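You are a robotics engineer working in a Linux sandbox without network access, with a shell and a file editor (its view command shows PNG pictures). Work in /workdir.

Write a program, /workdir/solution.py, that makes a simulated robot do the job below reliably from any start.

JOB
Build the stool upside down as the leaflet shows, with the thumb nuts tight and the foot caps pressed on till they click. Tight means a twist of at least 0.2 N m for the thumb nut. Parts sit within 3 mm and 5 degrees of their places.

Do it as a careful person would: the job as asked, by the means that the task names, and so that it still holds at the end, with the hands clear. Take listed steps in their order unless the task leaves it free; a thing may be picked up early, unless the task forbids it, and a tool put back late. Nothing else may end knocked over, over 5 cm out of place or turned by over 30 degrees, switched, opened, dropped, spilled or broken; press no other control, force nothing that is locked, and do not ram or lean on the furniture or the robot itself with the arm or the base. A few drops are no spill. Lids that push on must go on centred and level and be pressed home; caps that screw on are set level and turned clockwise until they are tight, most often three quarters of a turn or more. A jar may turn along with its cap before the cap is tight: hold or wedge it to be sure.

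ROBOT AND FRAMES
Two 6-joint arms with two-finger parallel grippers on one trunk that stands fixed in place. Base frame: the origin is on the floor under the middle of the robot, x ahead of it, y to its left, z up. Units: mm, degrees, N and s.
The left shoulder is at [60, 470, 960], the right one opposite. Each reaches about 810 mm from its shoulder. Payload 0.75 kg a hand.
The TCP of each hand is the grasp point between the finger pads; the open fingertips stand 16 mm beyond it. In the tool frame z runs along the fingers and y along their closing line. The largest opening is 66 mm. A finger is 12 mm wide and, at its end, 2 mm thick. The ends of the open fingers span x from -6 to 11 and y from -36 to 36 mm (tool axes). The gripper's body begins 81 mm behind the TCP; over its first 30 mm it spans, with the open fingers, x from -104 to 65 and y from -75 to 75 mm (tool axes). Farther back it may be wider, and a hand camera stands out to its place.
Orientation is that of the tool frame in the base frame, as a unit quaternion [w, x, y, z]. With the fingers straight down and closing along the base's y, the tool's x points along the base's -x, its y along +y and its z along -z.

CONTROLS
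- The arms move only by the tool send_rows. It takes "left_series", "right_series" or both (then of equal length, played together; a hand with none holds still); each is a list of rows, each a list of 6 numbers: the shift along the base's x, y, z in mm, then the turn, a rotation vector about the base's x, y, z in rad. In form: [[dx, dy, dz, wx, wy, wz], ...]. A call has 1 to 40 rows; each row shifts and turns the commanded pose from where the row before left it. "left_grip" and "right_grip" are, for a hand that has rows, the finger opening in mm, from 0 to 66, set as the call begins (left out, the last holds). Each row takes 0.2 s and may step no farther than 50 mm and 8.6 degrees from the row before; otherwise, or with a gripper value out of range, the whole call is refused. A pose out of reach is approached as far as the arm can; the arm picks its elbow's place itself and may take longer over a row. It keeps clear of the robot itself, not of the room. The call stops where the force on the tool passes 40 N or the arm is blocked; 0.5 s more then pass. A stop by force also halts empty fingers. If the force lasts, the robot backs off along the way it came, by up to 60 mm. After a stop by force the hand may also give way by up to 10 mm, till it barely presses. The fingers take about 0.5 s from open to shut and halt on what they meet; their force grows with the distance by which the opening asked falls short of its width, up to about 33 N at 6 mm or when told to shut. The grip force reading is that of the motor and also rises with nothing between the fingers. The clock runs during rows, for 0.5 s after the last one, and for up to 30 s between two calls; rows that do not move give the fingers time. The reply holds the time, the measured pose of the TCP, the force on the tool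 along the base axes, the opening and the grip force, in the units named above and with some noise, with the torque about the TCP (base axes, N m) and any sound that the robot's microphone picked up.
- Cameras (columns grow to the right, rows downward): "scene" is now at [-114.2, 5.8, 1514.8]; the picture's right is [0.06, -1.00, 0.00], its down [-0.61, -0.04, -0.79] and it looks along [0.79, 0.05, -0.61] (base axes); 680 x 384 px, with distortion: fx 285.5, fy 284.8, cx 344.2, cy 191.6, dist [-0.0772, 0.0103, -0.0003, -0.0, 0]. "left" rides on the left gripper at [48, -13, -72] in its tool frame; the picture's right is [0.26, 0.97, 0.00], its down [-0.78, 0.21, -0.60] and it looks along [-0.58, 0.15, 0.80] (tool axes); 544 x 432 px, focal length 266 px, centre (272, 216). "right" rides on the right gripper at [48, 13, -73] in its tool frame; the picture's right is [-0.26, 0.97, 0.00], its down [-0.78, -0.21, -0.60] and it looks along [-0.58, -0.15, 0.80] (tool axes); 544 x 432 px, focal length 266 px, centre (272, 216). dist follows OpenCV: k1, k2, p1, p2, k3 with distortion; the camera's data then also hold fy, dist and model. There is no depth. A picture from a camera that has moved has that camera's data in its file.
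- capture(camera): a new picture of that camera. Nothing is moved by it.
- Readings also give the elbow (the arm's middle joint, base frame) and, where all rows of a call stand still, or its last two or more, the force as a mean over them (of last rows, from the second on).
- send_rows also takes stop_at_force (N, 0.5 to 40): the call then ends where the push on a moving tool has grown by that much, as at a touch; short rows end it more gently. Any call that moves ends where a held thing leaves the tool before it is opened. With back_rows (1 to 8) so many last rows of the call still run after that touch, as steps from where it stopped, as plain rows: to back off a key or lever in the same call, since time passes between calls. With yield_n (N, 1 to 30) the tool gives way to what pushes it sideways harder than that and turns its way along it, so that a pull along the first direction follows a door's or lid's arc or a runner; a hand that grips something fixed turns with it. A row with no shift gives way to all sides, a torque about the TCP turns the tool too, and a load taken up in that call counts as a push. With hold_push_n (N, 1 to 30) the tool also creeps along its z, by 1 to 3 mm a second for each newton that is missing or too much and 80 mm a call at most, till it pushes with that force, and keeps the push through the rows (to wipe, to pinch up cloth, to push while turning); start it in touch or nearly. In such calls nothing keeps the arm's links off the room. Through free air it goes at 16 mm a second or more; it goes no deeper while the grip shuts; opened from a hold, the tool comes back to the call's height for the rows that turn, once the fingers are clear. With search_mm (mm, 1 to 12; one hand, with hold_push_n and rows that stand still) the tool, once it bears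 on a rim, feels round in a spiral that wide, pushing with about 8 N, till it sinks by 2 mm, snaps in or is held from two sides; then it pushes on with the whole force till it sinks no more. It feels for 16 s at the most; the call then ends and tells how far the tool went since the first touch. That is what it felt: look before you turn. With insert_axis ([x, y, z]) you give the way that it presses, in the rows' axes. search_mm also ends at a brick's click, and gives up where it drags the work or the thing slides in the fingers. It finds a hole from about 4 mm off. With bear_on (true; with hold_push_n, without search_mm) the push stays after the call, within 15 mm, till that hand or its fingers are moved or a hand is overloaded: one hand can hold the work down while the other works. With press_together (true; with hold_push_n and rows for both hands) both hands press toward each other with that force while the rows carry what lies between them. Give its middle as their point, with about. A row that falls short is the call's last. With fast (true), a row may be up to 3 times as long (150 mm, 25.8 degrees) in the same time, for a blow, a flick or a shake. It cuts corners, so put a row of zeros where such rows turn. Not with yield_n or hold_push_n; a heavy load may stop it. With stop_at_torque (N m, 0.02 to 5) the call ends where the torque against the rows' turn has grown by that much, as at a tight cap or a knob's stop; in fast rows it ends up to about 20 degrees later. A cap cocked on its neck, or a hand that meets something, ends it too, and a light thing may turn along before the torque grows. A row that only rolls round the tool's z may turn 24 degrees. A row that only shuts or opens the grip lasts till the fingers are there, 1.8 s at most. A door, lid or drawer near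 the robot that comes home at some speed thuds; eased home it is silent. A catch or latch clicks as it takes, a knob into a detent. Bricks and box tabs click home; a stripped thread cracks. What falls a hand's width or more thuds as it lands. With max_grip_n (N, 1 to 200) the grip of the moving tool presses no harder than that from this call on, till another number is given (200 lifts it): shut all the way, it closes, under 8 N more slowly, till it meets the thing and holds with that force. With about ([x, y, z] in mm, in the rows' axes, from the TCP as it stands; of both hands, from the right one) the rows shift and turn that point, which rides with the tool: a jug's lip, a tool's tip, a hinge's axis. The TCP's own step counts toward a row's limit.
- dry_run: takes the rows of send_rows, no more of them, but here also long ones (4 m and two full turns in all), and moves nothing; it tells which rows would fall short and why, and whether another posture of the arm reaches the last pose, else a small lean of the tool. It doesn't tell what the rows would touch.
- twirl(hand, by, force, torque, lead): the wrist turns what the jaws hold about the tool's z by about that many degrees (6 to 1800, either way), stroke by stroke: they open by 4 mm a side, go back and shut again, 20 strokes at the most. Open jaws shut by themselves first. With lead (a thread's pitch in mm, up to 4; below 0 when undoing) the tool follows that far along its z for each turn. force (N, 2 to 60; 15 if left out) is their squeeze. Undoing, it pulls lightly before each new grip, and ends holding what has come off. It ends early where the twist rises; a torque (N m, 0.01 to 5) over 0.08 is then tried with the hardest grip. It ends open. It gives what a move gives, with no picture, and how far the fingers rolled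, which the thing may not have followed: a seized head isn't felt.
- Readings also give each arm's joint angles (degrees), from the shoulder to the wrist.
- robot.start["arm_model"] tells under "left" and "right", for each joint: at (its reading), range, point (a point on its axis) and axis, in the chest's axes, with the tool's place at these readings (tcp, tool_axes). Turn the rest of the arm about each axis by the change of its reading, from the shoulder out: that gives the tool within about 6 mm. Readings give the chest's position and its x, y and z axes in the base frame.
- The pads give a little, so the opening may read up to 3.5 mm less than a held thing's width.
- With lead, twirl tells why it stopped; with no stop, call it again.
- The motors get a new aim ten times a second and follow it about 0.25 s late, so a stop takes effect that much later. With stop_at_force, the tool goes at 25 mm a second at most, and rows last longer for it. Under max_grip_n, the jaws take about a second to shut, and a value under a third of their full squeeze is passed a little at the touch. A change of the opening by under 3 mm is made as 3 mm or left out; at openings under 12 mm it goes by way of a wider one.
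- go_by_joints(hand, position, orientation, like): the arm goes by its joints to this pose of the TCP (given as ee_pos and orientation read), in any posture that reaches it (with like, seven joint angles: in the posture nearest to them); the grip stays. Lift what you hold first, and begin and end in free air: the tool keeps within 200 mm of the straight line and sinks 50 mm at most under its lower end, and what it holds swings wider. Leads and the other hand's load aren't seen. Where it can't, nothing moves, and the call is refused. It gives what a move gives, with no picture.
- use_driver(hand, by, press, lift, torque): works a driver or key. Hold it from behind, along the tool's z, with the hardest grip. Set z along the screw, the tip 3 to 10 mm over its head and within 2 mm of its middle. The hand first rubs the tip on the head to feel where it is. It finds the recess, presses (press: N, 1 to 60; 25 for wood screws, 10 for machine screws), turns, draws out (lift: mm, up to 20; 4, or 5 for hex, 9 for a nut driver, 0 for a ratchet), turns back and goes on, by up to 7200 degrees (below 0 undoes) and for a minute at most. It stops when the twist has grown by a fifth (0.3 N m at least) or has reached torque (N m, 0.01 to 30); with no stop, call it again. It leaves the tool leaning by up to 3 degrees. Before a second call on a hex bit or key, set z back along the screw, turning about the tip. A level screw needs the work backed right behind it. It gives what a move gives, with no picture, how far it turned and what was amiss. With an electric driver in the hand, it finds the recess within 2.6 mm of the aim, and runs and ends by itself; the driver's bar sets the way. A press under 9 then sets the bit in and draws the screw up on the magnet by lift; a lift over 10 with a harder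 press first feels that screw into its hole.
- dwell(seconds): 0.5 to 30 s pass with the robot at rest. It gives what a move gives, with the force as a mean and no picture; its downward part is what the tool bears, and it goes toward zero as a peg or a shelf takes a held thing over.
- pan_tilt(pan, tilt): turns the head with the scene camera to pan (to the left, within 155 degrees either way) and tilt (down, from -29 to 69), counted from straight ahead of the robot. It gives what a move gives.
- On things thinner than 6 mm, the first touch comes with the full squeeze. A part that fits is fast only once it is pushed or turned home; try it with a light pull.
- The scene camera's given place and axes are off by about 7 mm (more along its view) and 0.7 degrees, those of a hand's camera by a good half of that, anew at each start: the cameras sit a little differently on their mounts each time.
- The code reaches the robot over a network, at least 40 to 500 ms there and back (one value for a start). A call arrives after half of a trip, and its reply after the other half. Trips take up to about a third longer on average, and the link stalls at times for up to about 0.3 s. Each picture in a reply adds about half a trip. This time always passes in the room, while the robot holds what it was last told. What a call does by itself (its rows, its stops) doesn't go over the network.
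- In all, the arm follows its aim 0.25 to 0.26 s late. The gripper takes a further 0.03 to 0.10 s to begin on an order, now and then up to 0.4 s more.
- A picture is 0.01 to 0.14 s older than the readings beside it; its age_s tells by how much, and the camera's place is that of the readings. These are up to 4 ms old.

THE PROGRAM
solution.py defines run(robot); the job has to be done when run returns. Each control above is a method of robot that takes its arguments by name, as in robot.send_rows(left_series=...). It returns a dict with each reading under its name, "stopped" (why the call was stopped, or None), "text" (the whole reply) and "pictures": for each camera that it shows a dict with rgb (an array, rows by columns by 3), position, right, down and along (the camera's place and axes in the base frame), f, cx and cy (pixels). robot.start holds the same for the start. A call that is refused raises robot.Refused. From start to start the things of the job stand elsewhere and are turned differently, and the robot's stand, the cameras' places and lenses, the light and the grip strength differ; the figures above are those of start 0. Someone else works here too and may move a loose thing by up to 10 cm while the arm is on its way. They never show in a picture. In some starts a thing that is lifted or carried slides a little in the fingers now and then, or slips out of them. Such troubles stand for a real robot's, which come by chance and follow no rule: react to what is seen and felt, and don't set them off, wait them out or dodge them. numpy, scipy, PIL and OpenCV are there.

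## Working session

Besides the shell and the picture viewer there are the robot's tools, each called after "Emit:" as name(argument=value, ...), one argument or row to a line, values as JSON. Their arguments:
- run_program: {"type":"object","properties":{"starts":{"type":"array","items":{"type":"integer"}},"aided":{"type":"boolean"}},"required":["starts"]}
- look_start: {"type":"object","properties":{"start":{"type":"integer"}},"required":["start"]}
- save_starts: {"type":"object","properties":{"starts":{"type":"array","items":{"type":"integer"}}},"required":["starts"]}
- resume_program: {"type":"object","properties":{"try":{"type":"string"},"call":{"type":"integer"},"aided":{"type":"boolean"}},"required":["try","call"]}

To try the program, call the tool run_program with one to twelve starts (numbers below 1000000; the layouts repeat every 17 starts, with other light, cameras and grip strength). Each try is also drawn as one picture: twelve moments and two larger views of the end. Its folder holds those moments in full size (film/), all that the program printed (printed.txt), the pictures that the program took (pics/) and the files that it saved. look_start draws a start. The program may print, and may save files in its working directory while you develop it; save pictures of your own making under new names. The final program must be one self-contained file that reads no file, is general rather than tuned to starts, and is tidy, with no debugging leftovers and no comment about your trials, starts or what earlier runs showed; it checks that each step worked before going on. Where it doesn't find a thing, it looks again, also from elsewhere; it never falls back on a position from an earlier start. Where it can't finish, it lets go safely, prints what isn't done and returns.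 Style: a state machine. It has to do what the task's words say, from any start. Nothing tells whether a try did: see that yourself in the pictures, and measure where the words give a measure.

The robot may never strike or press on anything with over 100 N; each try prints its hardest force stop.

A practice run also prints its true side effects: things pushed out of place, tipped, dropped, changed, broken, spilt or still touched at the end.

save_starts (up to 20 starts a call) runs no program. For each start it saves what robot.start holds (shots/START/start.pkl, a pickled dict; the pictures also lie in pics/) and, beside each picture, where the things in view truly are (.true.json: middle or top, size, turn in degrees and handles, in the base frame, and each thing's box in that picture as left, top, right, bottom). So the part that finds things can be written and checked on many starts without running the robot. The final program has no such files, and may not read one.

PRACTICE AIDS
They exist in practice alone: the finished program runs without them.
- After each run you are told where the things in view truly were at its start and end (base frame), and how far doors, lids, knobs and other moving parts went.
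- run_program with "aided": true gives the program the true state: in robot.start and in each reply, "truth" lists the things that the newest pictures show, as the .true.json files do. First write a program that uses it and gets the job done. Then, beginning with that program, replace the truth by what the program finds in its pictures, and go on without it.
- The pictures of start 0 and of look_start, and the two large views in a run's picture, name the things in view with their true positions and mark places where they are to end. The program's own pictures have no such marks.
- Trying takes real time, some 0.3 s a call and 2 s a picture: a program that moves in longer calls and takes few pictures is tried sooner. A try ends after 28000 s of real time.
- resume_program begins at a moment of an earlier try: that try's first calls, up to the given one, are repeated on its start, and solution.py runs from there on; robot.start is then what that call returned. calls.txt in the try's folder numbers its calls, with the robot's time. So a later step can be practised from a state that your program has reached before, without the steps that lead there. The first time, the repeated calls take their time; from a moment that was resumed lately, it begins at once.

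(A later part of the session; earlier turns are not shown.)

```bash
cd /workdir; cat src/a_geom.py src/d_kin.py src/e_parts.py
```

```text
import contextlib
import enum
import itertools
import math

import cv2
import numpy as np
from scipy import linalg, ndimage, optimize
from scipy.spatial.transform import Rotation

X, Y, Z = np.eye(3)
TABLE_Z = 740.0


class Upset(Exception):
    """Something has not gone as planned."""


# ---------------------------------------------------------------- geometry

def unit(v):
    return v / np.maximum(np.linalg.norm(v, axis=-1, keepdims=True), 1e-12)


def turn(vector):
    return Rotation.from_rotvec(vector).as_matrix()


def turn_of(matrix):
    return Rotation.from_matrix(matrix).as_rotvec()


def wrap(degrees, period=360.0):
    return (degrees + period / 2) % period - period / 2


def heading(v):
    return np.degrees(np.arctan2(v[..., 1], v[..., 0]))


def sigmoid(x):
    return 0.5 + 0.5 * np.tanh(x / 2)


def about(axis, degrees):
    """A turn, or an array of turns, about the x (0), y (1) or z (2) axis."""
    angle = np.radians(degrees)
    i, j = (axis + 1) % 3, (axis + 2) % 3
    r = np.zeros(np.shape(angle) + (3, 3))
    r[..., axis, axis] = 1
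    r[..., i, i] = r[..., j, j] = np.cos(angle)
    r[..., j, i] = np.sin(angle)
    r[..., i, j] = -r[..., j, i]
    return r


def beyond(value, limit, scale):
    """A cost that is nil up to the limit and grows with the square of the excess."""
    return np.square(np.maximum((value - limit) / scale, 0))


class Pose:
    """A rigid placement, or an array of them: axes as the columns of r, origin at t."""

    def __init__(self, r=None, t=(0, 0, 0)):
        self.r = np.eye(3) if r is None else np.array(r, float)
        self.t = np.array(t, float)

    @staticmethod
    def flat(x, y, z, yaw=0.0):
        return Pose(about(2, yaw), (x, y, z))

    def __mul__(self, other):
        return Pose(self.r @ other.r, (self.r @ other.t[..., None])[..., 0] + self.t)

    def __call__(self, points):
        points = np.asarray(points, float)
        return points @ self.r.swapaxes(-1, -2) + (self.t[..., None, :] if points.ndim > 1 else self.t)

    def __getitem__(self, index):
        return Pose(self.r[index], np.broadcast_to(self.t, self.r.shape[:-1])[index])

    @property
    def inv(self):
        return Pose(self.r.swapaxes(-1, -2), -(self.t[..., None, :] @ self.r)[..., 0, :])

    @property
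    def yaw(self):
        return heading(self.r[..., 0])

    @property
    def lean(self):
        return np.degrees(np.arccos(np.clip(self.r[..., 2, 2], -1, 1)))

    def shifted(self, shift):
        return Pose(self.r, self.t + shift)

    def nudged(self, twist):
        """Shifted and turned about its own origin, along the parent's axes."""
        return Pose(turn(twist[3:]) @ self.r, self.t + twist[:3])

    def minus(self, other):
        return np.r_[self.t - other.t, turn_of(self.r @ other.r.T)]


# ---------------------------------------------------------------- shapes

def circle(radius, centre=(0, 0), sides=32):
    a = np.arange(sides) * 2 * np.pi / sides
    return np.c_[np.cos(a), np.sin(a)] * radius * (1 + 3.3 / sides ** 2) + centre


def oblong(x0, x1, y0, y1):
    return np.array([[x0, y0], [x1, y0], [x1, y1], [x0, y1]], float)


def rounded_square(half, radius, steps=5):
    corners = []
    for k in range(4):
        a = np.radians(90 * k + np.linspace(0, 90, steps))
        centre = (half - radius) * np.sign([np.cos(a[1]), np.sin(a[1])])
        corners.append(centre + radius * np.c_[np.cos(a), np.sin(a)])
    return np.vstack(corners)


def along(outline, z, count):
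    """Points spread evenly along a closed outline, at this height."""
    closed = np.vstack([outline, outline[:1]])
    way = np.r_[0, np.cumsum(np.linalg.norm(np.diff(closed, axis=0), axis=1))]
    marks = (np.arange(count) + 0.5) * way[-1] / count
    return np.c_[np.interp(marks, way, closed[:, 0]), np.interp(marks, way, closed[:, 1]), np.full(count, z)]


def grid(*axes):
    return np.array(list(itertools.product(*axes)), float)


class Solid:
    """A convex solid made of like outlines stacked along z."""

    def __init__(self, levels, paint, creases=False):
        self.paint = paint
        v = np.array([np.c_[ring, np.full(len(ring), z)] for ring, z in levels])
        m, n, _ = v.shape
        ahead = np.roll(v, -1, axis=1)
        sides = unit(np.cross(ahead[:-1] - v[:-1], v[1:] - v[:-1])).reshape(-1, 3)
        self.normals = np.vstack([sides, -Z, Z])
        self.offsets = np.r_[np.sum(sides * v[:-1].reshape(-1, 3), 1), -v[0, 0, 2], v[-1, 0, 2]]
        face = np.arange((m - 1) * n).reshape(m - 1, n)
        below = np.vstack([np.full(n, face.size), face])
        above = np.vstack([face, np.full(n, face.size + 1)])
        self.starts = np.vstack([v.reshape(-1, 3), v[:-1].reshape(-1, 3)])
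        self.ends = np.vstack([ahead.reshape(-1, 3), v[1:].reshape(-1, 3)])
        self.left = np.r_[below.ravel(), np.roll(face, 1, axis=1).ravel()]
        self.right = np.r_[above.ravel(), face.ravel()]
        bend = np.sum(self.normals[self.left] * self.normals[self.right], 1)
        self.sharp = (bend < 0.5) & creases
        self.corners = v.reshape(-1, 3)
        self.centre = self.corners.mean(0)
        self.radius = np.linalg.norm(self.corners - self.centre, axis=1).max()

    def edges(self, eye):
        """Edges that face the eye: their numbers, and whether each is an outline."""
        facing = self.normals @ eye > self.offsets
        outline = facing[self.left] != facing[self.right]
        index = np.flatnonzero(outline | (self.sharp & facing[self.left]))
        return index, outline[index]

    def hides(self, points, eye, grow=-0.15):
        """Which of the points it hides from the eye."""
        rays = eye - points
        along = np.clip(np.sum((self.centre - points) * rays, 1) / np.sum(rays ** 2, 1), 0, 1)
        gap = np.linalg.norm(points + along[:, None] * rays - self.centre, axis=1)
        near = np.flatnonzero(gap < self.radius + abs(grow))
        room = self.offsets + grow - points[near] @ self.normals.T
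        rate = rays[near] @ self.normals.T
        cut = room / np.where(abs(rate) < 1e-9, 1e-9, rate)
        first = np.where(rate <= -1e-9, cut, 0).max(1, initial=0)
        last = np.where(rate > -1e-9, cut, 1).min(1, initial=1)
        hidden = np.zeros(len(points), bool)
        hidden[near] = first < last
        return hidden


class Hole:
    """The upper rim of a hole."""

    def __init__(self, centre, radius, paint):
        self.paint = paint
        self.centre = np.array(centre, float)
        self.starts = np.c_[circle(radius, centre[:2]), np.full(32, centre[2])]
        self.ends = np.roll(self.starts, -1, axis=0)

    def edges(self, eye):
        count = len(self.starts) if eye[2] > self.centre[2] else 0
        return np.arange(count), np.zeros(count, bool)


def turned(profile, paint, centre=(0, 0), sides=32, creases=False):
    return Solid([(circle(r, centre, sides), z) for r, z in profile], paint, creases)


def prism(outline, z0, z1, paint, creases=True):
    return Solid([(outline, z0), (outline, z1)], paint, creases)


# ---------------------------------------------------------------- the arm's links

SIDES = {"left": 1, "right": -1}
UPPER_ARM, FOREARM, HAND = np.array([59.55, 0, 300.0]), 300.0, 199.72
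TOOL_AXES = np.array([-Z, Y, X]).T
DOWN = np.diag([-1.0, 1.0, -1.0])
JOINT_LOW = np.array([-175, -104, 2, -175, -105, -175.0])
JOINT_HIGH = np.array([175, 70, 178, 175, 126, 175.0])
STRAIGHTEST = 20.0


class Links:
    """Where the links of an arm lie, for one set of angles or an array of them."""

    def __init__(self, shoulder, q):
        waist = about(2, q[..., 0])
        self.shoulder = shoulder
        self.elbow = shoulder + waist @ about(1, q[..., 1]) @ UPPER_ARM
        fore = waist @ about(1, q[..., 1] + q[..., 2] - 90)
        self.wrist = self.elbow + FOREARM * fore[..., 0]
        hand = fore @ about(0, q[..., 3]) @ about(1, q[..., 4])
        self.tool = Pose(hand @ about(0, q[..., 5]) @ TOOL_AXES, self.wrist + HAND * hand[..., 0])
        self.frames = waist, fore, hand

    @property
    def axes(self):
        waist, fore, hand = self.frames
        return np.array([Z, waist[:, 1], waist[:, 1], fore[:, 0], hand[:, 1], hand[:, 0]])

    @property
    def pivots(self):
        return np.array([self.shoulder, self.shoulder, self.elbow, self.wrist, self.wrist, self.wrist])

    def rates(self, point):
        """The shift of a point on the hand and its turn, for each degree of each joint."""
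        axes = self.axes
        return np.radians(np.c_[np.cross(axes, point - self.pivots), axes].T)

    def moments(self, point):
        """The torque on each joint, in N m, of one newton hung from this point."""
        axes, levers = self.axes, point - self.pivots
        return (levers[:, 0] * axes[:, 1] - levers[:, 1] * axes[:, 0]) / 1000

    def loads(self):
        """The torque of the arm's own weight on each joint, in N m."""
        upper = 7.8 * self.moments(0.3 * self.shoulder + 0.7 * self.elbow) * (1, 1, 0, 0, 0, 0)
        fore = 7.4 * self.moments(0.37 * self.elbow + 0.63 * self.wrist) * (1, 1, 1, 0, 0, 0)
        return upper + fore + 7.0 * self.moments(self.tool((-10, 0, -122)))

    def burden(self, weight, point):
        """The torque on the shoulder's lifting joint, in N m, with this weight hung from this point."""
        hung = ((8.2, self.elbow), (4.66, self.wrist), (7.0, self.tool((-10, 0, -122))), (weight, point))
        return sum(newtons * np.sum((at - self.shoulder) * self.frames[0][..., 0], -1) for newtons, at in hung) / 1000


def solve_joints(shoulder, tool, near=None):
    """The angles that give this pose, elbow up; not numbers where the wrist is out of reach."""
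    d = tool.t - HAND * tool.r[..., 2] - shoulder
    span, upper = np.linalg.norm(d, axis=-1), np.linalg.norm(UPPER_ARM)
    span = np.where((span > 100) & (span < upper + FOREARM - 0.5), span, np.nan)
    rise = np.degrees(np.arcsin(d[..., 2] / span))
    kink = math.degrees(math.atan2(UPPER_ARM[0], UPPER_ARM[2]))
    at_shoulder = np.degrees(np.arccos((upper ** 2 + span ** 2 - FOREARM ** 2) / (2 * upper * span)))
    at_wrist = np.degrees(np.arccos((FOREARM ** 2 + span ** 2 - upper ** 2) / (2 * FOREARM * span)))
    q1, q2, pitch = heading(d), 90 - kink - rise - at_shoulder, at_wrist - rise
    m = (about(2, q1) @ about(1, pitch)).swapaxes(-1, -2) @ tool.r @ TOOL_AXES.T
    wrist = np.degrees([np.arctan2(m[..., 1, 0], -m[..., 2, 0]), np.arccos(np.clip(m[..., 0, 0], -1, 1)),
                        np.arctan2(m[..., 0, 1], m[..., 0, 2])])
    q = np.stack([q1, q2, pitch + 90 - q2, *wrist], -1)
    return q if near is None else near + wrap(q - near)


def with_shoulder_at(shoulder, q, angle):
    """The posture with this angle of the lifting joint that keeps the tool's attitude and, as far as can be, its height."""
    links, moved = Links(shoulder, q), np.array(q)
    moved[..., 1] = angle
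    drop = (Links(shoulder, moved).elbow - links.wrist)[..., 2] / FOREARM
    moved[..., 2] = np.maximum(np.degrees(np.arcsin(np.clip(drop, -1, 1))) + 90 - angle, STRAIGHTEST)
    return solve_joints(shoulder, links.tool.shifted(Links(shoulder, moved).wrist - links.wrist), q)


# ---------------------------------------------------------------- the parts

SEAT_HALF, SEAT_TOP, STUD_TOP, STUD_AT, POST_AT = 150.0, 22.0, 42.0, 70.0, 125.0
POST_TOP, PLATE_TOP, STRAP_TOP, WASHER_TOP, NUT_TOP, CAP_TOP, CAP_DEPTH = 178.0, 3.0, 5.0, 2.0, 17.0, 24.0, 18.0
REST_TOP, PEG_TOP, PEGS = 14.0, 18.0, (-75, -25, 25, 75)
PLATE_HOLE = np.array([55.0, 55.0, 0.0])
CORNERS = np.array([(-1, -1), (1, -1), (1, 1), (-1, 1)])


class Kind:
    """A kind of thing: its shape, the boxes that it fills, and points inside and outside by which it is spotted."""

    def __init__(self, name, period, boxes, shape=(), paint=None, inside=(), outside=()):
        self.name, self.period, self.shape, self.paint = name, period, shape, paint
        self.boxes = np.array(boxes, float).reshape(-1, 3, 2)
        self.inside, self.outside = (np.vstack(p) if p else None for p in (inside, outside))
        self.corners = np.vstack([grid(*box) for box in self.boxes])
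        self.middle = (self.corners.min(0) + self.corners.max(0)) / 2
        self.radius = np.linalg.norm((self.corners - self.middle)[:, :2], axis=1).max()
        self.least_support = 0.2 if paint == "black" else 0.3


def seat_kind():
    levels = [(2, 0), (0, 2), (0, SEAT_TOP - 2), (2, SEAT_TOP)]
    shape = [Solid([(rounded_square(SEAT_HALF - inset, 12 - inset), z) for inset, z in levels], "wood")]
    boxes = [(-SEAT_HALF, SEAT_HALF, -SEAT_HALF, SEAT_HALF, 0, SEAT_TOP)]
    for x, y in CORNERS * STUD_AT:
        shape.append(turned([(3, SEAT_TOP), (3, STUD_TOP - 0.8), (2.2, STUD_TOP)], "steel", (x, y), 16))
        boxes.append((x - 3, x + 3, y - 3, y + 3, SEAT_TOP, STUD_TOP))
    for corner, place in itertools.product(CORNERS, ((125, 49), (49, 125))):
        shape.append(turned([(2, SEAT_TOP), (2, 29), (0.8, 31)], "steel", corner * place, 8))
    return Kind("seat", 90, boxes, shape, "wood", [along(rounded_square(142, 12), SEAT_TOP, 40), along(circle(50), SEAT_TOP, 8)],
                [along(rounded_square(165, 20), 11, 40)])


def leg_kind():
    plate = np.array([[8, 8], [82, 8], [82, 66], [66, 82], [8, 82]], float)
    shape = [prism(rounded_square(8, 1.2, 2), 0, POST_TOP, "gold"),
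             prism(oblong(8, 88, -7.8, 7.8), 0, 15.8, "gold"), prism(oblong(-7.8, 7.8, 8, 88), 0, 15.8, "gold"),
             prism(plate, 0, PLATE_TOP, "gold"), Hole(PLATE_HOLE + PLATE_TOP * Z, 3.4, "gold"),
             Hole((76, 0, 16), 2.3, "gold"), Hole((0, 76, 16), 2.3, "gold")]
    boxes = [(-8, 8, -8, 8, 0, POST_TOP), (8, 88, -8, 8, 0, 16), (-8, 8, 8, 88, 0, 16), (8, 82, 8, 82, 0, PLATE_TOP)]
    inside = [grid([0], [0], range(30, 171, 10)), along(oblong(0, 73, 0, 73), 6, 20), along(circle(18, (38, 38)), 6, 4)]
    outside = [along(oblong(-22, 98, -22, 98), 6, 28), grid((-15, 15), (-15, 15), (90, 130, 170))]
    return Kind("leg", 360, boxes, shape, "gold", inside, outside)


SEAT, LEG = seat_kind(), leg_kind()
STRAP = Kind("strap", 180, (-85, 85, -12, 12, 0, STRAP_TOP),
             [prism(oblong(-85, 85, -12, 12), 0, STRAP_TOP, "black", False),
              *(Hole((x, 0, STRAP_TOP), 4.4, "black") for x in (-STUD_AT, STUD_AT))],
             "black", [along(oblong(-80, 80, -7, 7), 4, 30)], [along(oblong(-93, 93, -20, 20), 4, 40)])
WASHER = Kind("washer", 0, (-9, 9, -9, 9, 0, WASHER_TOP),
              [turned([(10, 0), (10, WASHER_TOP)], "steel"), Hole((0, 0, WASHER_TOP), 3.5, "steel")],
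              "steel", [along(circle(7), 2, 12)], [along(circle(14), 2, 16)])
NUT = Kind("nut", 0, (-12, 12, -12, 12, 0, NUT_TOP),
           [turned([(13, 7), (13, NUT_TOP - 1), (12, NUT_TOP)], "black"), turned([(7, 0), (7, 7)], "black"),
            Hole((0, 0, NUT_TOP), 3.4, "black")],
           "black", [along(circle(9), 12, 12), along(circle(4), 12, 4)], [along(circle(23), 12, 20)])
CAP = Kind("cap", 90, (-11, 11, -11, 11, 0, CAP_TOP), [prism(oblong(-10.9, 10.9, -10.9, 10.9), 0, CAP_TOP - 0.2, "black")],
           "black", [NUT.inside], [NUT.outside])
RACK = Kind("washer board", 180, [(-100, 100, -18, 18, 0, 6), *((x - 4, x + 4, -4, 4, 0, 21) for x in PEGS)],
            [prism(oblong(-100, 100, -18, 18), 0, 6, "wood", False)],
            "wood", [along(oblong(-95, 95, -12, 12), 6, 30)], [along(oblong(-110, 110, -28, 28), 6, 40)])
REST = Kind("strap rest", 180, [(x - 7, x + 7, -30, 30, 0, REST_TOP) for x in (-46, 46)])
LEAFLET = Kind("leaflet", 360, [(15 * k, 130 - 15 * k, -212, 212, 100 * k, 100 * k + 100) for k in range(3)], (), "steel",
               [grid([3], np.linspace(-200, 200, 21), [8]), grid([10], (-204, -198, 198, 204), [30])],
               [grid([-12], np.linspace(-200, 200, 21), [0]), grid([10], (-232, -222, 222, 232), [30])])
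```

```bash
cd /workdir; cat src/h_world.py src/f_belief.py
```

```text
# ---------------------------------------------------------------- the things on the table

STOCK = {SEAT: 1, RACK: 1, LEG: 4, STRAP: 2, NUT: 4, CAP: 4, WASHER: 4}
WORK_AREA = np.array([215.0, 950, -720, 720])
RESTING, ASKEW = spread((5, 5, 0.15), 0.1, 4), spread((5, 5, 4), 5, 5)


def overlap(area, centre, reach):
    return np.clip(np.repeat(centre[:2], 2) + reach * np.array([-1, 1, -1, 1]), np.repeat(area[::2], 2), np.repeat(area[1::2], 2))


class World:
    """Keeps track of the things from picture to picture."""

    def __init__(self):
        self.belief = Belief()
        self.table = Thing(Pose(None, (0, 0, TABLE_Z)))
        self.belief.add(self.table, spread((0, 0, 3), 0))
        self.things, self.outline, self.grain = [], None, 0.0

    @property
    def seat(self):
        return next(iter(self.of(SEAT)), None)

    def of(self, kind):
        return [t for t in self.things if t.kind is kind]

    def short_of(self):
        return [kind for kind, count in STOCK.items() if len(self.of(kind)) < count]

    def add(self, kind, place, sigmas):
        thing = Thing(place, None, kind)
        self.belief.add(thing, np.zeros(6))
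        self.things.append(thing)
        self.lay(thing, place, sigmas)
        return thing

    def lay(self, thing, place, sigmas):
        bearer = self.seat if thing.kind is not SEAT and self.over_seat(place(thing.kind.middle)) else self.table
        self.belief.hand_over(thing, bearer, bearer.place.inv * place, sigmas)

    def forget(self, thing):
        self.things = [t for t in self.things if t is not thing and t.bearer is not thing]

    def over_seat(self, point):
        return self.seat is not None and abs(self.seat.place.inv(point)[:2]).max() < SEAT_HALF

    def inside_table(self, point):
        return cv2.pointPolygonTest(self.outline, tuple(point[:2].tolist()), True)

    def lies_flat(self, thing):
        """Whether it lies on a surface, not on a peg."""
        return thing.bearer is not self.table or thing.pose.t[2] < PEG_TOP / 2

    def ground(self, kind, point):
        """How high above the table a thing of this kind lies at this point."""
        if kind is not SEAT and self.over_seat(point):
            return SEAT_TOP
        if kind is WASHER and any(np.all(abs(t.place.inv(point)[:2]) < (100, 18)) for t in self.of(RACK)):
            return PEG_TOP
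        if kind is STRAP and (len(self.of(REST)) < 2 or any(np.linalg.norm((t.place.t - point)[:2]) < 35 for t in self.of(REST))):
            return REST_TOP
        return 0.0

    def in_view(self, picture, thing):
        """The share of the thing that nothing hides."""
        points = thing.place(thing.kind.inside)
        shown = picture.shows(picture.project(points))
        for other in self.things:
            if other is not thing:
                for part in other.shape[:4]:
                    if isinstance(part, Solid):
                        shown &= ~part.hides(other.place.inv(points), other.place.inv(picture.pose.t))
        return shown.mean()

    def study(self, picture, camera, reach):
        """Learns from a picture where the things within reach are, and which have gone or come. Returns their support."""
        near = [t for t in self.things if t.shape and np.linalg.norm(t.place.t - picture.pose.t) < reach + 150 * (t.kind is SEAT)]
        near = [t for t in near if picture.shows(picture.project(t.place(t.kind.inside)), -40).any()]
        self._take_bearings(picture, camera, near)
        support = self.belief.fit(picture, camera, near, near)
        sure = any(s >= t.kind.least_support for t, s in support.items()) or self._doubt(camera) < 1.0
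        if sure:
            anew = [t for t in near if t.loose and self._review(picture, t, support.get(t))]
            anew += self._discover(picture, reach)
            support.update(self.belief.fit(picture, camera, anew, near + anew))
        if support.get(self.seat, 0) > SEAT.least_support and not any(t.bearer is self.seat for t in self.of(LEG)):
            self.grain += grain(picture, self.seat.place)
        return support

    def _doubt(self, camera):
        """By how many degrees the camera may be turned from where it is thought to look."""
        rates = camera.rates(camera.place.t, len(self.belief.cov))[3:]
        return math.degrees(np.sqrt(np.trace(rates @ self.belief.cov @ rates.T)))

    def _take_bearings(self, picture, camera, things):
        doubt, marks = self._doubt(camera), [t for t in things if t.kind in (SEAT, LEG, STRAP, RACK) and t.loose]
        if doubt > 1.8 and marks:
            found, likely = coarse_turn(picture, marks, min(2.2 * doubt, 14))
            dbg("  bearings", "%.1f" % doubt, np.degrees(found), likely)  #DBG
            if likely:
                self.belief.observe(camera.rates(camera.place.t, len(self.belief.cov))[3:], found, np.radians([1.0] * 3))
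                picture.pose = camera.place

    def _review(self, picture, thing, support):
        """Looks for a thing that the picture does not bear out. Tells whether it was found elsewhere."""
        if thing not in self.things or self.in_view(picture, thing) < (0.25 if thing.kind is SEAT else 0.6):
            return False
        others = [t for t in self.things if t is not thing and t.bearer is not thing and t.kind not in (SEAT, RACK, REST)]
        claim(picture, others)
        suits = likeness(picture, thing.kind, thing.place) / picture.shows(picture.project(thing.place(thing.kind.inside))).mean()
        support = support or 0.0
        fair = support >= thing.kind.least_support and (suits > 0.3 or thing.kind is SEAT)
        if fair and (support > 0.5 or thing.kind is SEAT):
            return self._sort_again(picture, thing, others)
        area = overlap(WORK_AREA, thing.place.t, 25 if fair else 130)
        for kind, place, sigmas, better in self._sightings(picture, thing.kind, area, others):
            if better > (support + 0.12) * fair and (kind is thing.kind or np.linalg.norm(place.t - thing.place.t) < 12):
                turned_by = wrap(place.yaw - thing.place.yaw, kind.period) if kind.period else 0
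                dbg("  found again", thing.kind.name, thing.place.t, "->", kind.name, place.t, "%.0f" % turned_by, support, "%.2f %.2f" % (suits, better))  #DBG
                thing.kind = kind
                self.lay(thing, Pose.flat(*place.t, thing.place.yaw + turned_by), sigmas)
                return True
        if suits < 0.25 and not fair and thing.kind is not SEAT:
            dbg("  gone", thing.kind.name, thing.place.t, support, "%.2f" % suits)  #DBG
            self.forget(thing)
        return False

    def _sort_again(self, picture, thing, others):
        """Tells nut from cap anew when this is the clearest view of it yet."""
        clarity = self._clarity(picture, thing.place)
        if thing.kind not in (NUT, CAP) or clarity < 1.1 * thing.clarity or self.in_view(picture, thing) < 1:
            return False
        thing.clarity = clarity
        kind, place, _ = self._nut_or_cap(picture, thing.place, others)
        if kind is thing.kind and (kind is NUT or abs(wrap(place.yaw - thing.place.yaw, 90)) < 8):
            return False
        dbg("  sorted again", thing.kind.name, "->", kind.name, place.t)  #DBG
        thing.kind = kind
        self.lay(thing, place, RESTING)
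        return True

    @staticmethod
    def _clarity(picture, place):
        sight = picture.pose.t - place.t
        return picture.f * sight[2] / (sight @ sight)

    @staticmethod
    def _nut_or_cap(picture, place, others):
        screens = [(t.shape, t.place) for t in others if np.linalg.norm(t.place.t - place.t) < 250]
        nut = fit_alone(picture, NUT, place, spread((5, 5, 0), 0), screens)
        caps = [fit_alone(picture, CAP, Pose.flat(*place.t, place.yaw + yaw), spread((5, 5, 0), 0, 15), screens) for yaw in (0, 30, 60)]
        cap = max(caps, key=lambda fit: fit[2])
        dbg("  nut/cap", place.t, "clar %.2f hole %.2f nut %.2f %.2f cap %.2f %.2f" % (World._clarity(picture, place), hole_depth(picture, nut[0]), *nut[1:], *cap[1:]))  #DBG
        return (NUT, *nut[:2]) if hole_depth(picture, nut[0]) + nut[2] - cap[2] > 0.08 else (CAP, *cap[:2])

    def _sightings(self, picture, kind, area, others):
        """Things of this kind that the picture shows in the area, besides the others: kind, place, spread and support."""
        levels = {0.0, self.ground(kind, np.r_[area[::2], 0]), *(self.ground(kind, t.place.t) for t in self.things)}
        hits = [p for level in levels for p in spot(picture, kind, area, self.table.place.t[2] + level, 0.4 if kind is SEAT else 0.55)[:12]
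                if self.ground(kind, p.t) == level and self.inside_table(p(kind.middle)) > 8]
        screens = [(t.shape, t.place) for t in others]
        for place in sorted(hits, key=lambda p: -likeness(picture, kind, p)):
            if likeness(picture, kind, place) < (0.4 if kind is SEAT else 0.55):
                continue
            sort = kind
            if kind in (NUT, CAP):
                sort, place, support = self._nut_or_cap(picture, place, others)
            else:
                starts = [place * Pose.flat(*kind.middle, yaw) * Pose(None, -kind.middle) for yaw in ((0, 90, 180, 270) if kind is LEG else (0,))]
                place, support, _ = max((fit_alone(picture, kind, p, spread((5, 5, 0), 0, 8), screens) for p in starts), key=lambda fit: fit[2])
            dbg("  sighting", sort.name, place.t, "sup %.2f like %.2f shine %.2f" % (support, likeness(picture, kind, place), shine(picture, kind, place)))  #DBG
            if kind is SEAT or (support > 0.45 and self._shade_suits(picture, kind, place)):
                yield sort, place, ASKEW if kind is not SEAT and self.over_seat(place.t) else RESTING, support

    @staticmethod
    def _shade_suits(picture, kind, place):
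        return {"black": shine(picture, kind, place) < -0.15, "steel": shine(picture, kind, place) > -0.2}.get(kind.paint, True)

    def _discover(self, picture, reach):
        """Adds the things that the picture shows and that are still wanting."""
        found, area = [], overlap(WORK_AREA, picture.pose.t, reach)
        for kind in dict.fromkeys(NUT if kind is CAP else kind for kind in self.short_of()):
            if kind in (WASHER, NUT) and picture.pose.t[2] > 1300:
                continue
            others = [t for t in self.things if t.kind not in (SEAT, RACK, REST)]
            claim(picture, others)
            for sort, place, sigmas, support in self._sightings(picture, kind, area, others):
                if np.linalg.norm(place.t - picture.pose.t) > reach:
                    continue
                thing = self.add(sort, place, sigmas)
                dbg("  new", sort.name, place.t, "%.0f" % place.yaw, "%.2f" % support)  #DBG
                thing.clarity = self._clarity(picture, place)
                if sort is STRAP and len(self.of(REST)) < 2:
                    self.add(REST, place.shifted(-REST_TOP * Z), np.zeros(6))
                found.append(thing)
                others.append(thing)
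                claim(picture, others)
                if kind is not NUT and kind not in self.short_of():
                    break
        return found

    def chart(self, picture):
        """Takes the table's outline and the leaflet's place from a picture of the whole table."""
        self.outline = table_outline(picture)
        for place in spot(picture, LEAFLET, (450, 1000, -500, 500), TABLE_Z, 0.7)[:1]:
            self.add(LEAFLET, place, np.zeros(6))


# ---------------------------------------------------------------- what is known, and how well

def spread(shift, tilt, yaw=None):
    """Standard deviations of a pose, from mm along its three axes and degrees."""
    return np.r_[np.broadcast_to(shift, 3), np.radians([tilt, tilt, tilt if yaw is None else yaw])]


def carried(pose_r, lever):
    """Maps a shift and turn in the given axes to the shift and turn of a point at the end of the lever."""
    rates = np.zeros((6, 6))
    rates[:3, :3] = rates[3:, 3:] = pose_r
    rates[:3, 3:] = np.cross(pose_r.T, lever).T
    return rates


class Belief:
    """A Kalman filter over the errors of the arms and the poses of the things."""

    def __init__(self):
        self.cov = np.zeros((0, 0))
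        self.members = []

    def add(self, member, sigmas):
        count = len(self.cov)
        member.block = np.arange(count, count + len(sigmas))
        self.cov = np.pad(self.cov, (0, len(sigmas)))
        self.members.append(member)
        self.fade(member.block, sigmas)

    def fade(self, block, sigmas, kept=0.0):
        """Forgets all but a share of what was learnt about these entries."""
        self.cov[block] *= kept
        self.cov[:, block] *= kept
        self.cov[block, block] += (1 - kept ** 2) * np.square(sigmas)

    def loosen(self, thing, sigmas, pivot=None, kept=1.0):
        """Allows for the thing having shifted and turned about a point, both in the frame of what bears it."""
        lever = carried(np.eye(3), np.zeros(3) if pivot is None else thing.pose.t - pivot)
        self.fade(thing.block, 0, kept)
        self.cov[np.ix_(thing.block, thing.block)] += lever @ np.diag(np.square(sigmas)) @ lever.T

    def hand_over(self, thing, bearer, pose, sigmas, pivot=None):
        thing.bearer, thing.pose = bearer, pose
        self.loosen(thing, sigmas, pivot, 0.0)

    def correct(self, change):
        for member in self.members:
            member.correct(change[member.block])

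    def observe(self, rates, miss, sigmas):
        """Learns that what changes at these rates is off by so much."""
        lead = self.cov @ rates.T
        gain = np.linalg.solve(rates @ lead + np.diag(np.square(sigmas)), lead.T).T
        self.cov -= gain @ lead.T
        self.correct(gain @ miss)

    def between(self, thing, camera):
        """How the thing moves in the camera's view with each entry."""
        origin = thing.place.t
        return thing.rates(origin, len(self.cov)) - camera.rates(origin, len(self.cov))

    def blur(self, thing, camera, picture, cov):
        """By how many pixels the thing may be off in the picture."""
        rates = self.between(thing, camera)
        place, local = thing.place, rates @ cov @ rates.T
        points = place(np.vstack([part.starts[::max(len(part.starts) // 6, 1)] for part in thing.shape[:4]]))
        points = points[picture.shows(picture.project(points), -150)]
        worst = 0.0
        for point in points:
            lever = carried(np.eye(3), point - place.t)[:3]
            worst = max(worst, np.sqrt(np.trace(lever @ local @ lever.T) / 2) / max(np.linalg.norm(point - picture.pose.t), 60))
        return worst * picture.f

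    def fit(self, picture, camera, things, screens):
        """Fits the things to the picture and learns from those that it bears out. Returns their support."""
        support = {}
        while things:
            total, cov, found = self._converge(picture, camera, things, screens)
            support.update({t: e.support(picture, t.place) for t, e in found.items() if e.expected >= 12})
            doubted = [t for t in things if t in support and support[t] < t.kind.least_support]
            if not doubted:
                self.cov = (cov + cov.T) / 2
                break
            self.correct(-total)
            picture.pose = camera.place
            things = [t for t in things if t not in doubted]
        return support

    def _converge(self, picture, camera, things, screens):
        total, cov = np.zeros(len(self.cov)), self.cov
        widest = {t: 26.0 for t in things}
        for stage in range(7):
            reach = {t: float(np.clip(round(2.5 * self.blur(t, camera, picture, cov) + 1.5), 2 + (stage == 0), widest[t])) for t in things}
            if stage:
                reach = {t: max(reach[t], round(0.35 * widest[t])) for t in things}
            widest = {t: max(2.0, round(0.7 * reach[t])) for t in things}
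            found = {}
            for t in things:
                others = [(s.shape, s.place) for s in screens if s is not t]
                found[t] = Edges(picture, t.shape, t.place, reach[t], others)
            used = [t for t in things if found[t].expected >= 12 and len(found[t].points) >= 5]
            if not used:
                break
            for step in range(3):
                rates = np.vstack([self.between(t, camera) for t in used])
                scales = [reach[t] * (0.4, 0.28, 0.22)[step] for t in used]
                normals, pulls = zip(*(found[t].equations(picture, t.place, s) for t, s in zip(used, scales)))
                normal, lead = linalg.block_diag(*normals), self.cov @ rates.T
                gain = np.linalg.solve(np.eye(len(rates)) + rates @ lead @ normal, lead.T).T
                change = gain @ (normal @ rates @ total - np.concatenate(pulls))
                self.correct(change - total)
                total, picture.pose = change, camera.place
            cov = self.cov - gain @ normal @ lead.T
            if max(reach.values()) <= 2:
                break
        return total, cov, found


class Thing:
    """Something with a pose relative to what bears it: the table, the seat or a hand."""

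    def __init__(self, pose, bearer=None, kind=None):
        self.kind, self.pose, self.bearer = kind, pose, bearer
        self.loose, self.clarity = True, 0.0

    @property
    def shape(self):
        return self.kind.shape

    @property
    def place(self):
        return self.bearer.place * self.pose if self.bearer else self.pose

    def correct(self, change):
        self.pose = self.pose.nudged(change)

    def rates(self, point, size):
        rates = self.bearer.rates(point, size) if self.bearer else np.zeros((6, size))
        rates[:, self.block] += carried(self.bearer.place.r if self.bearer else np.eye(3), point - self.place.t)
        return rates
```

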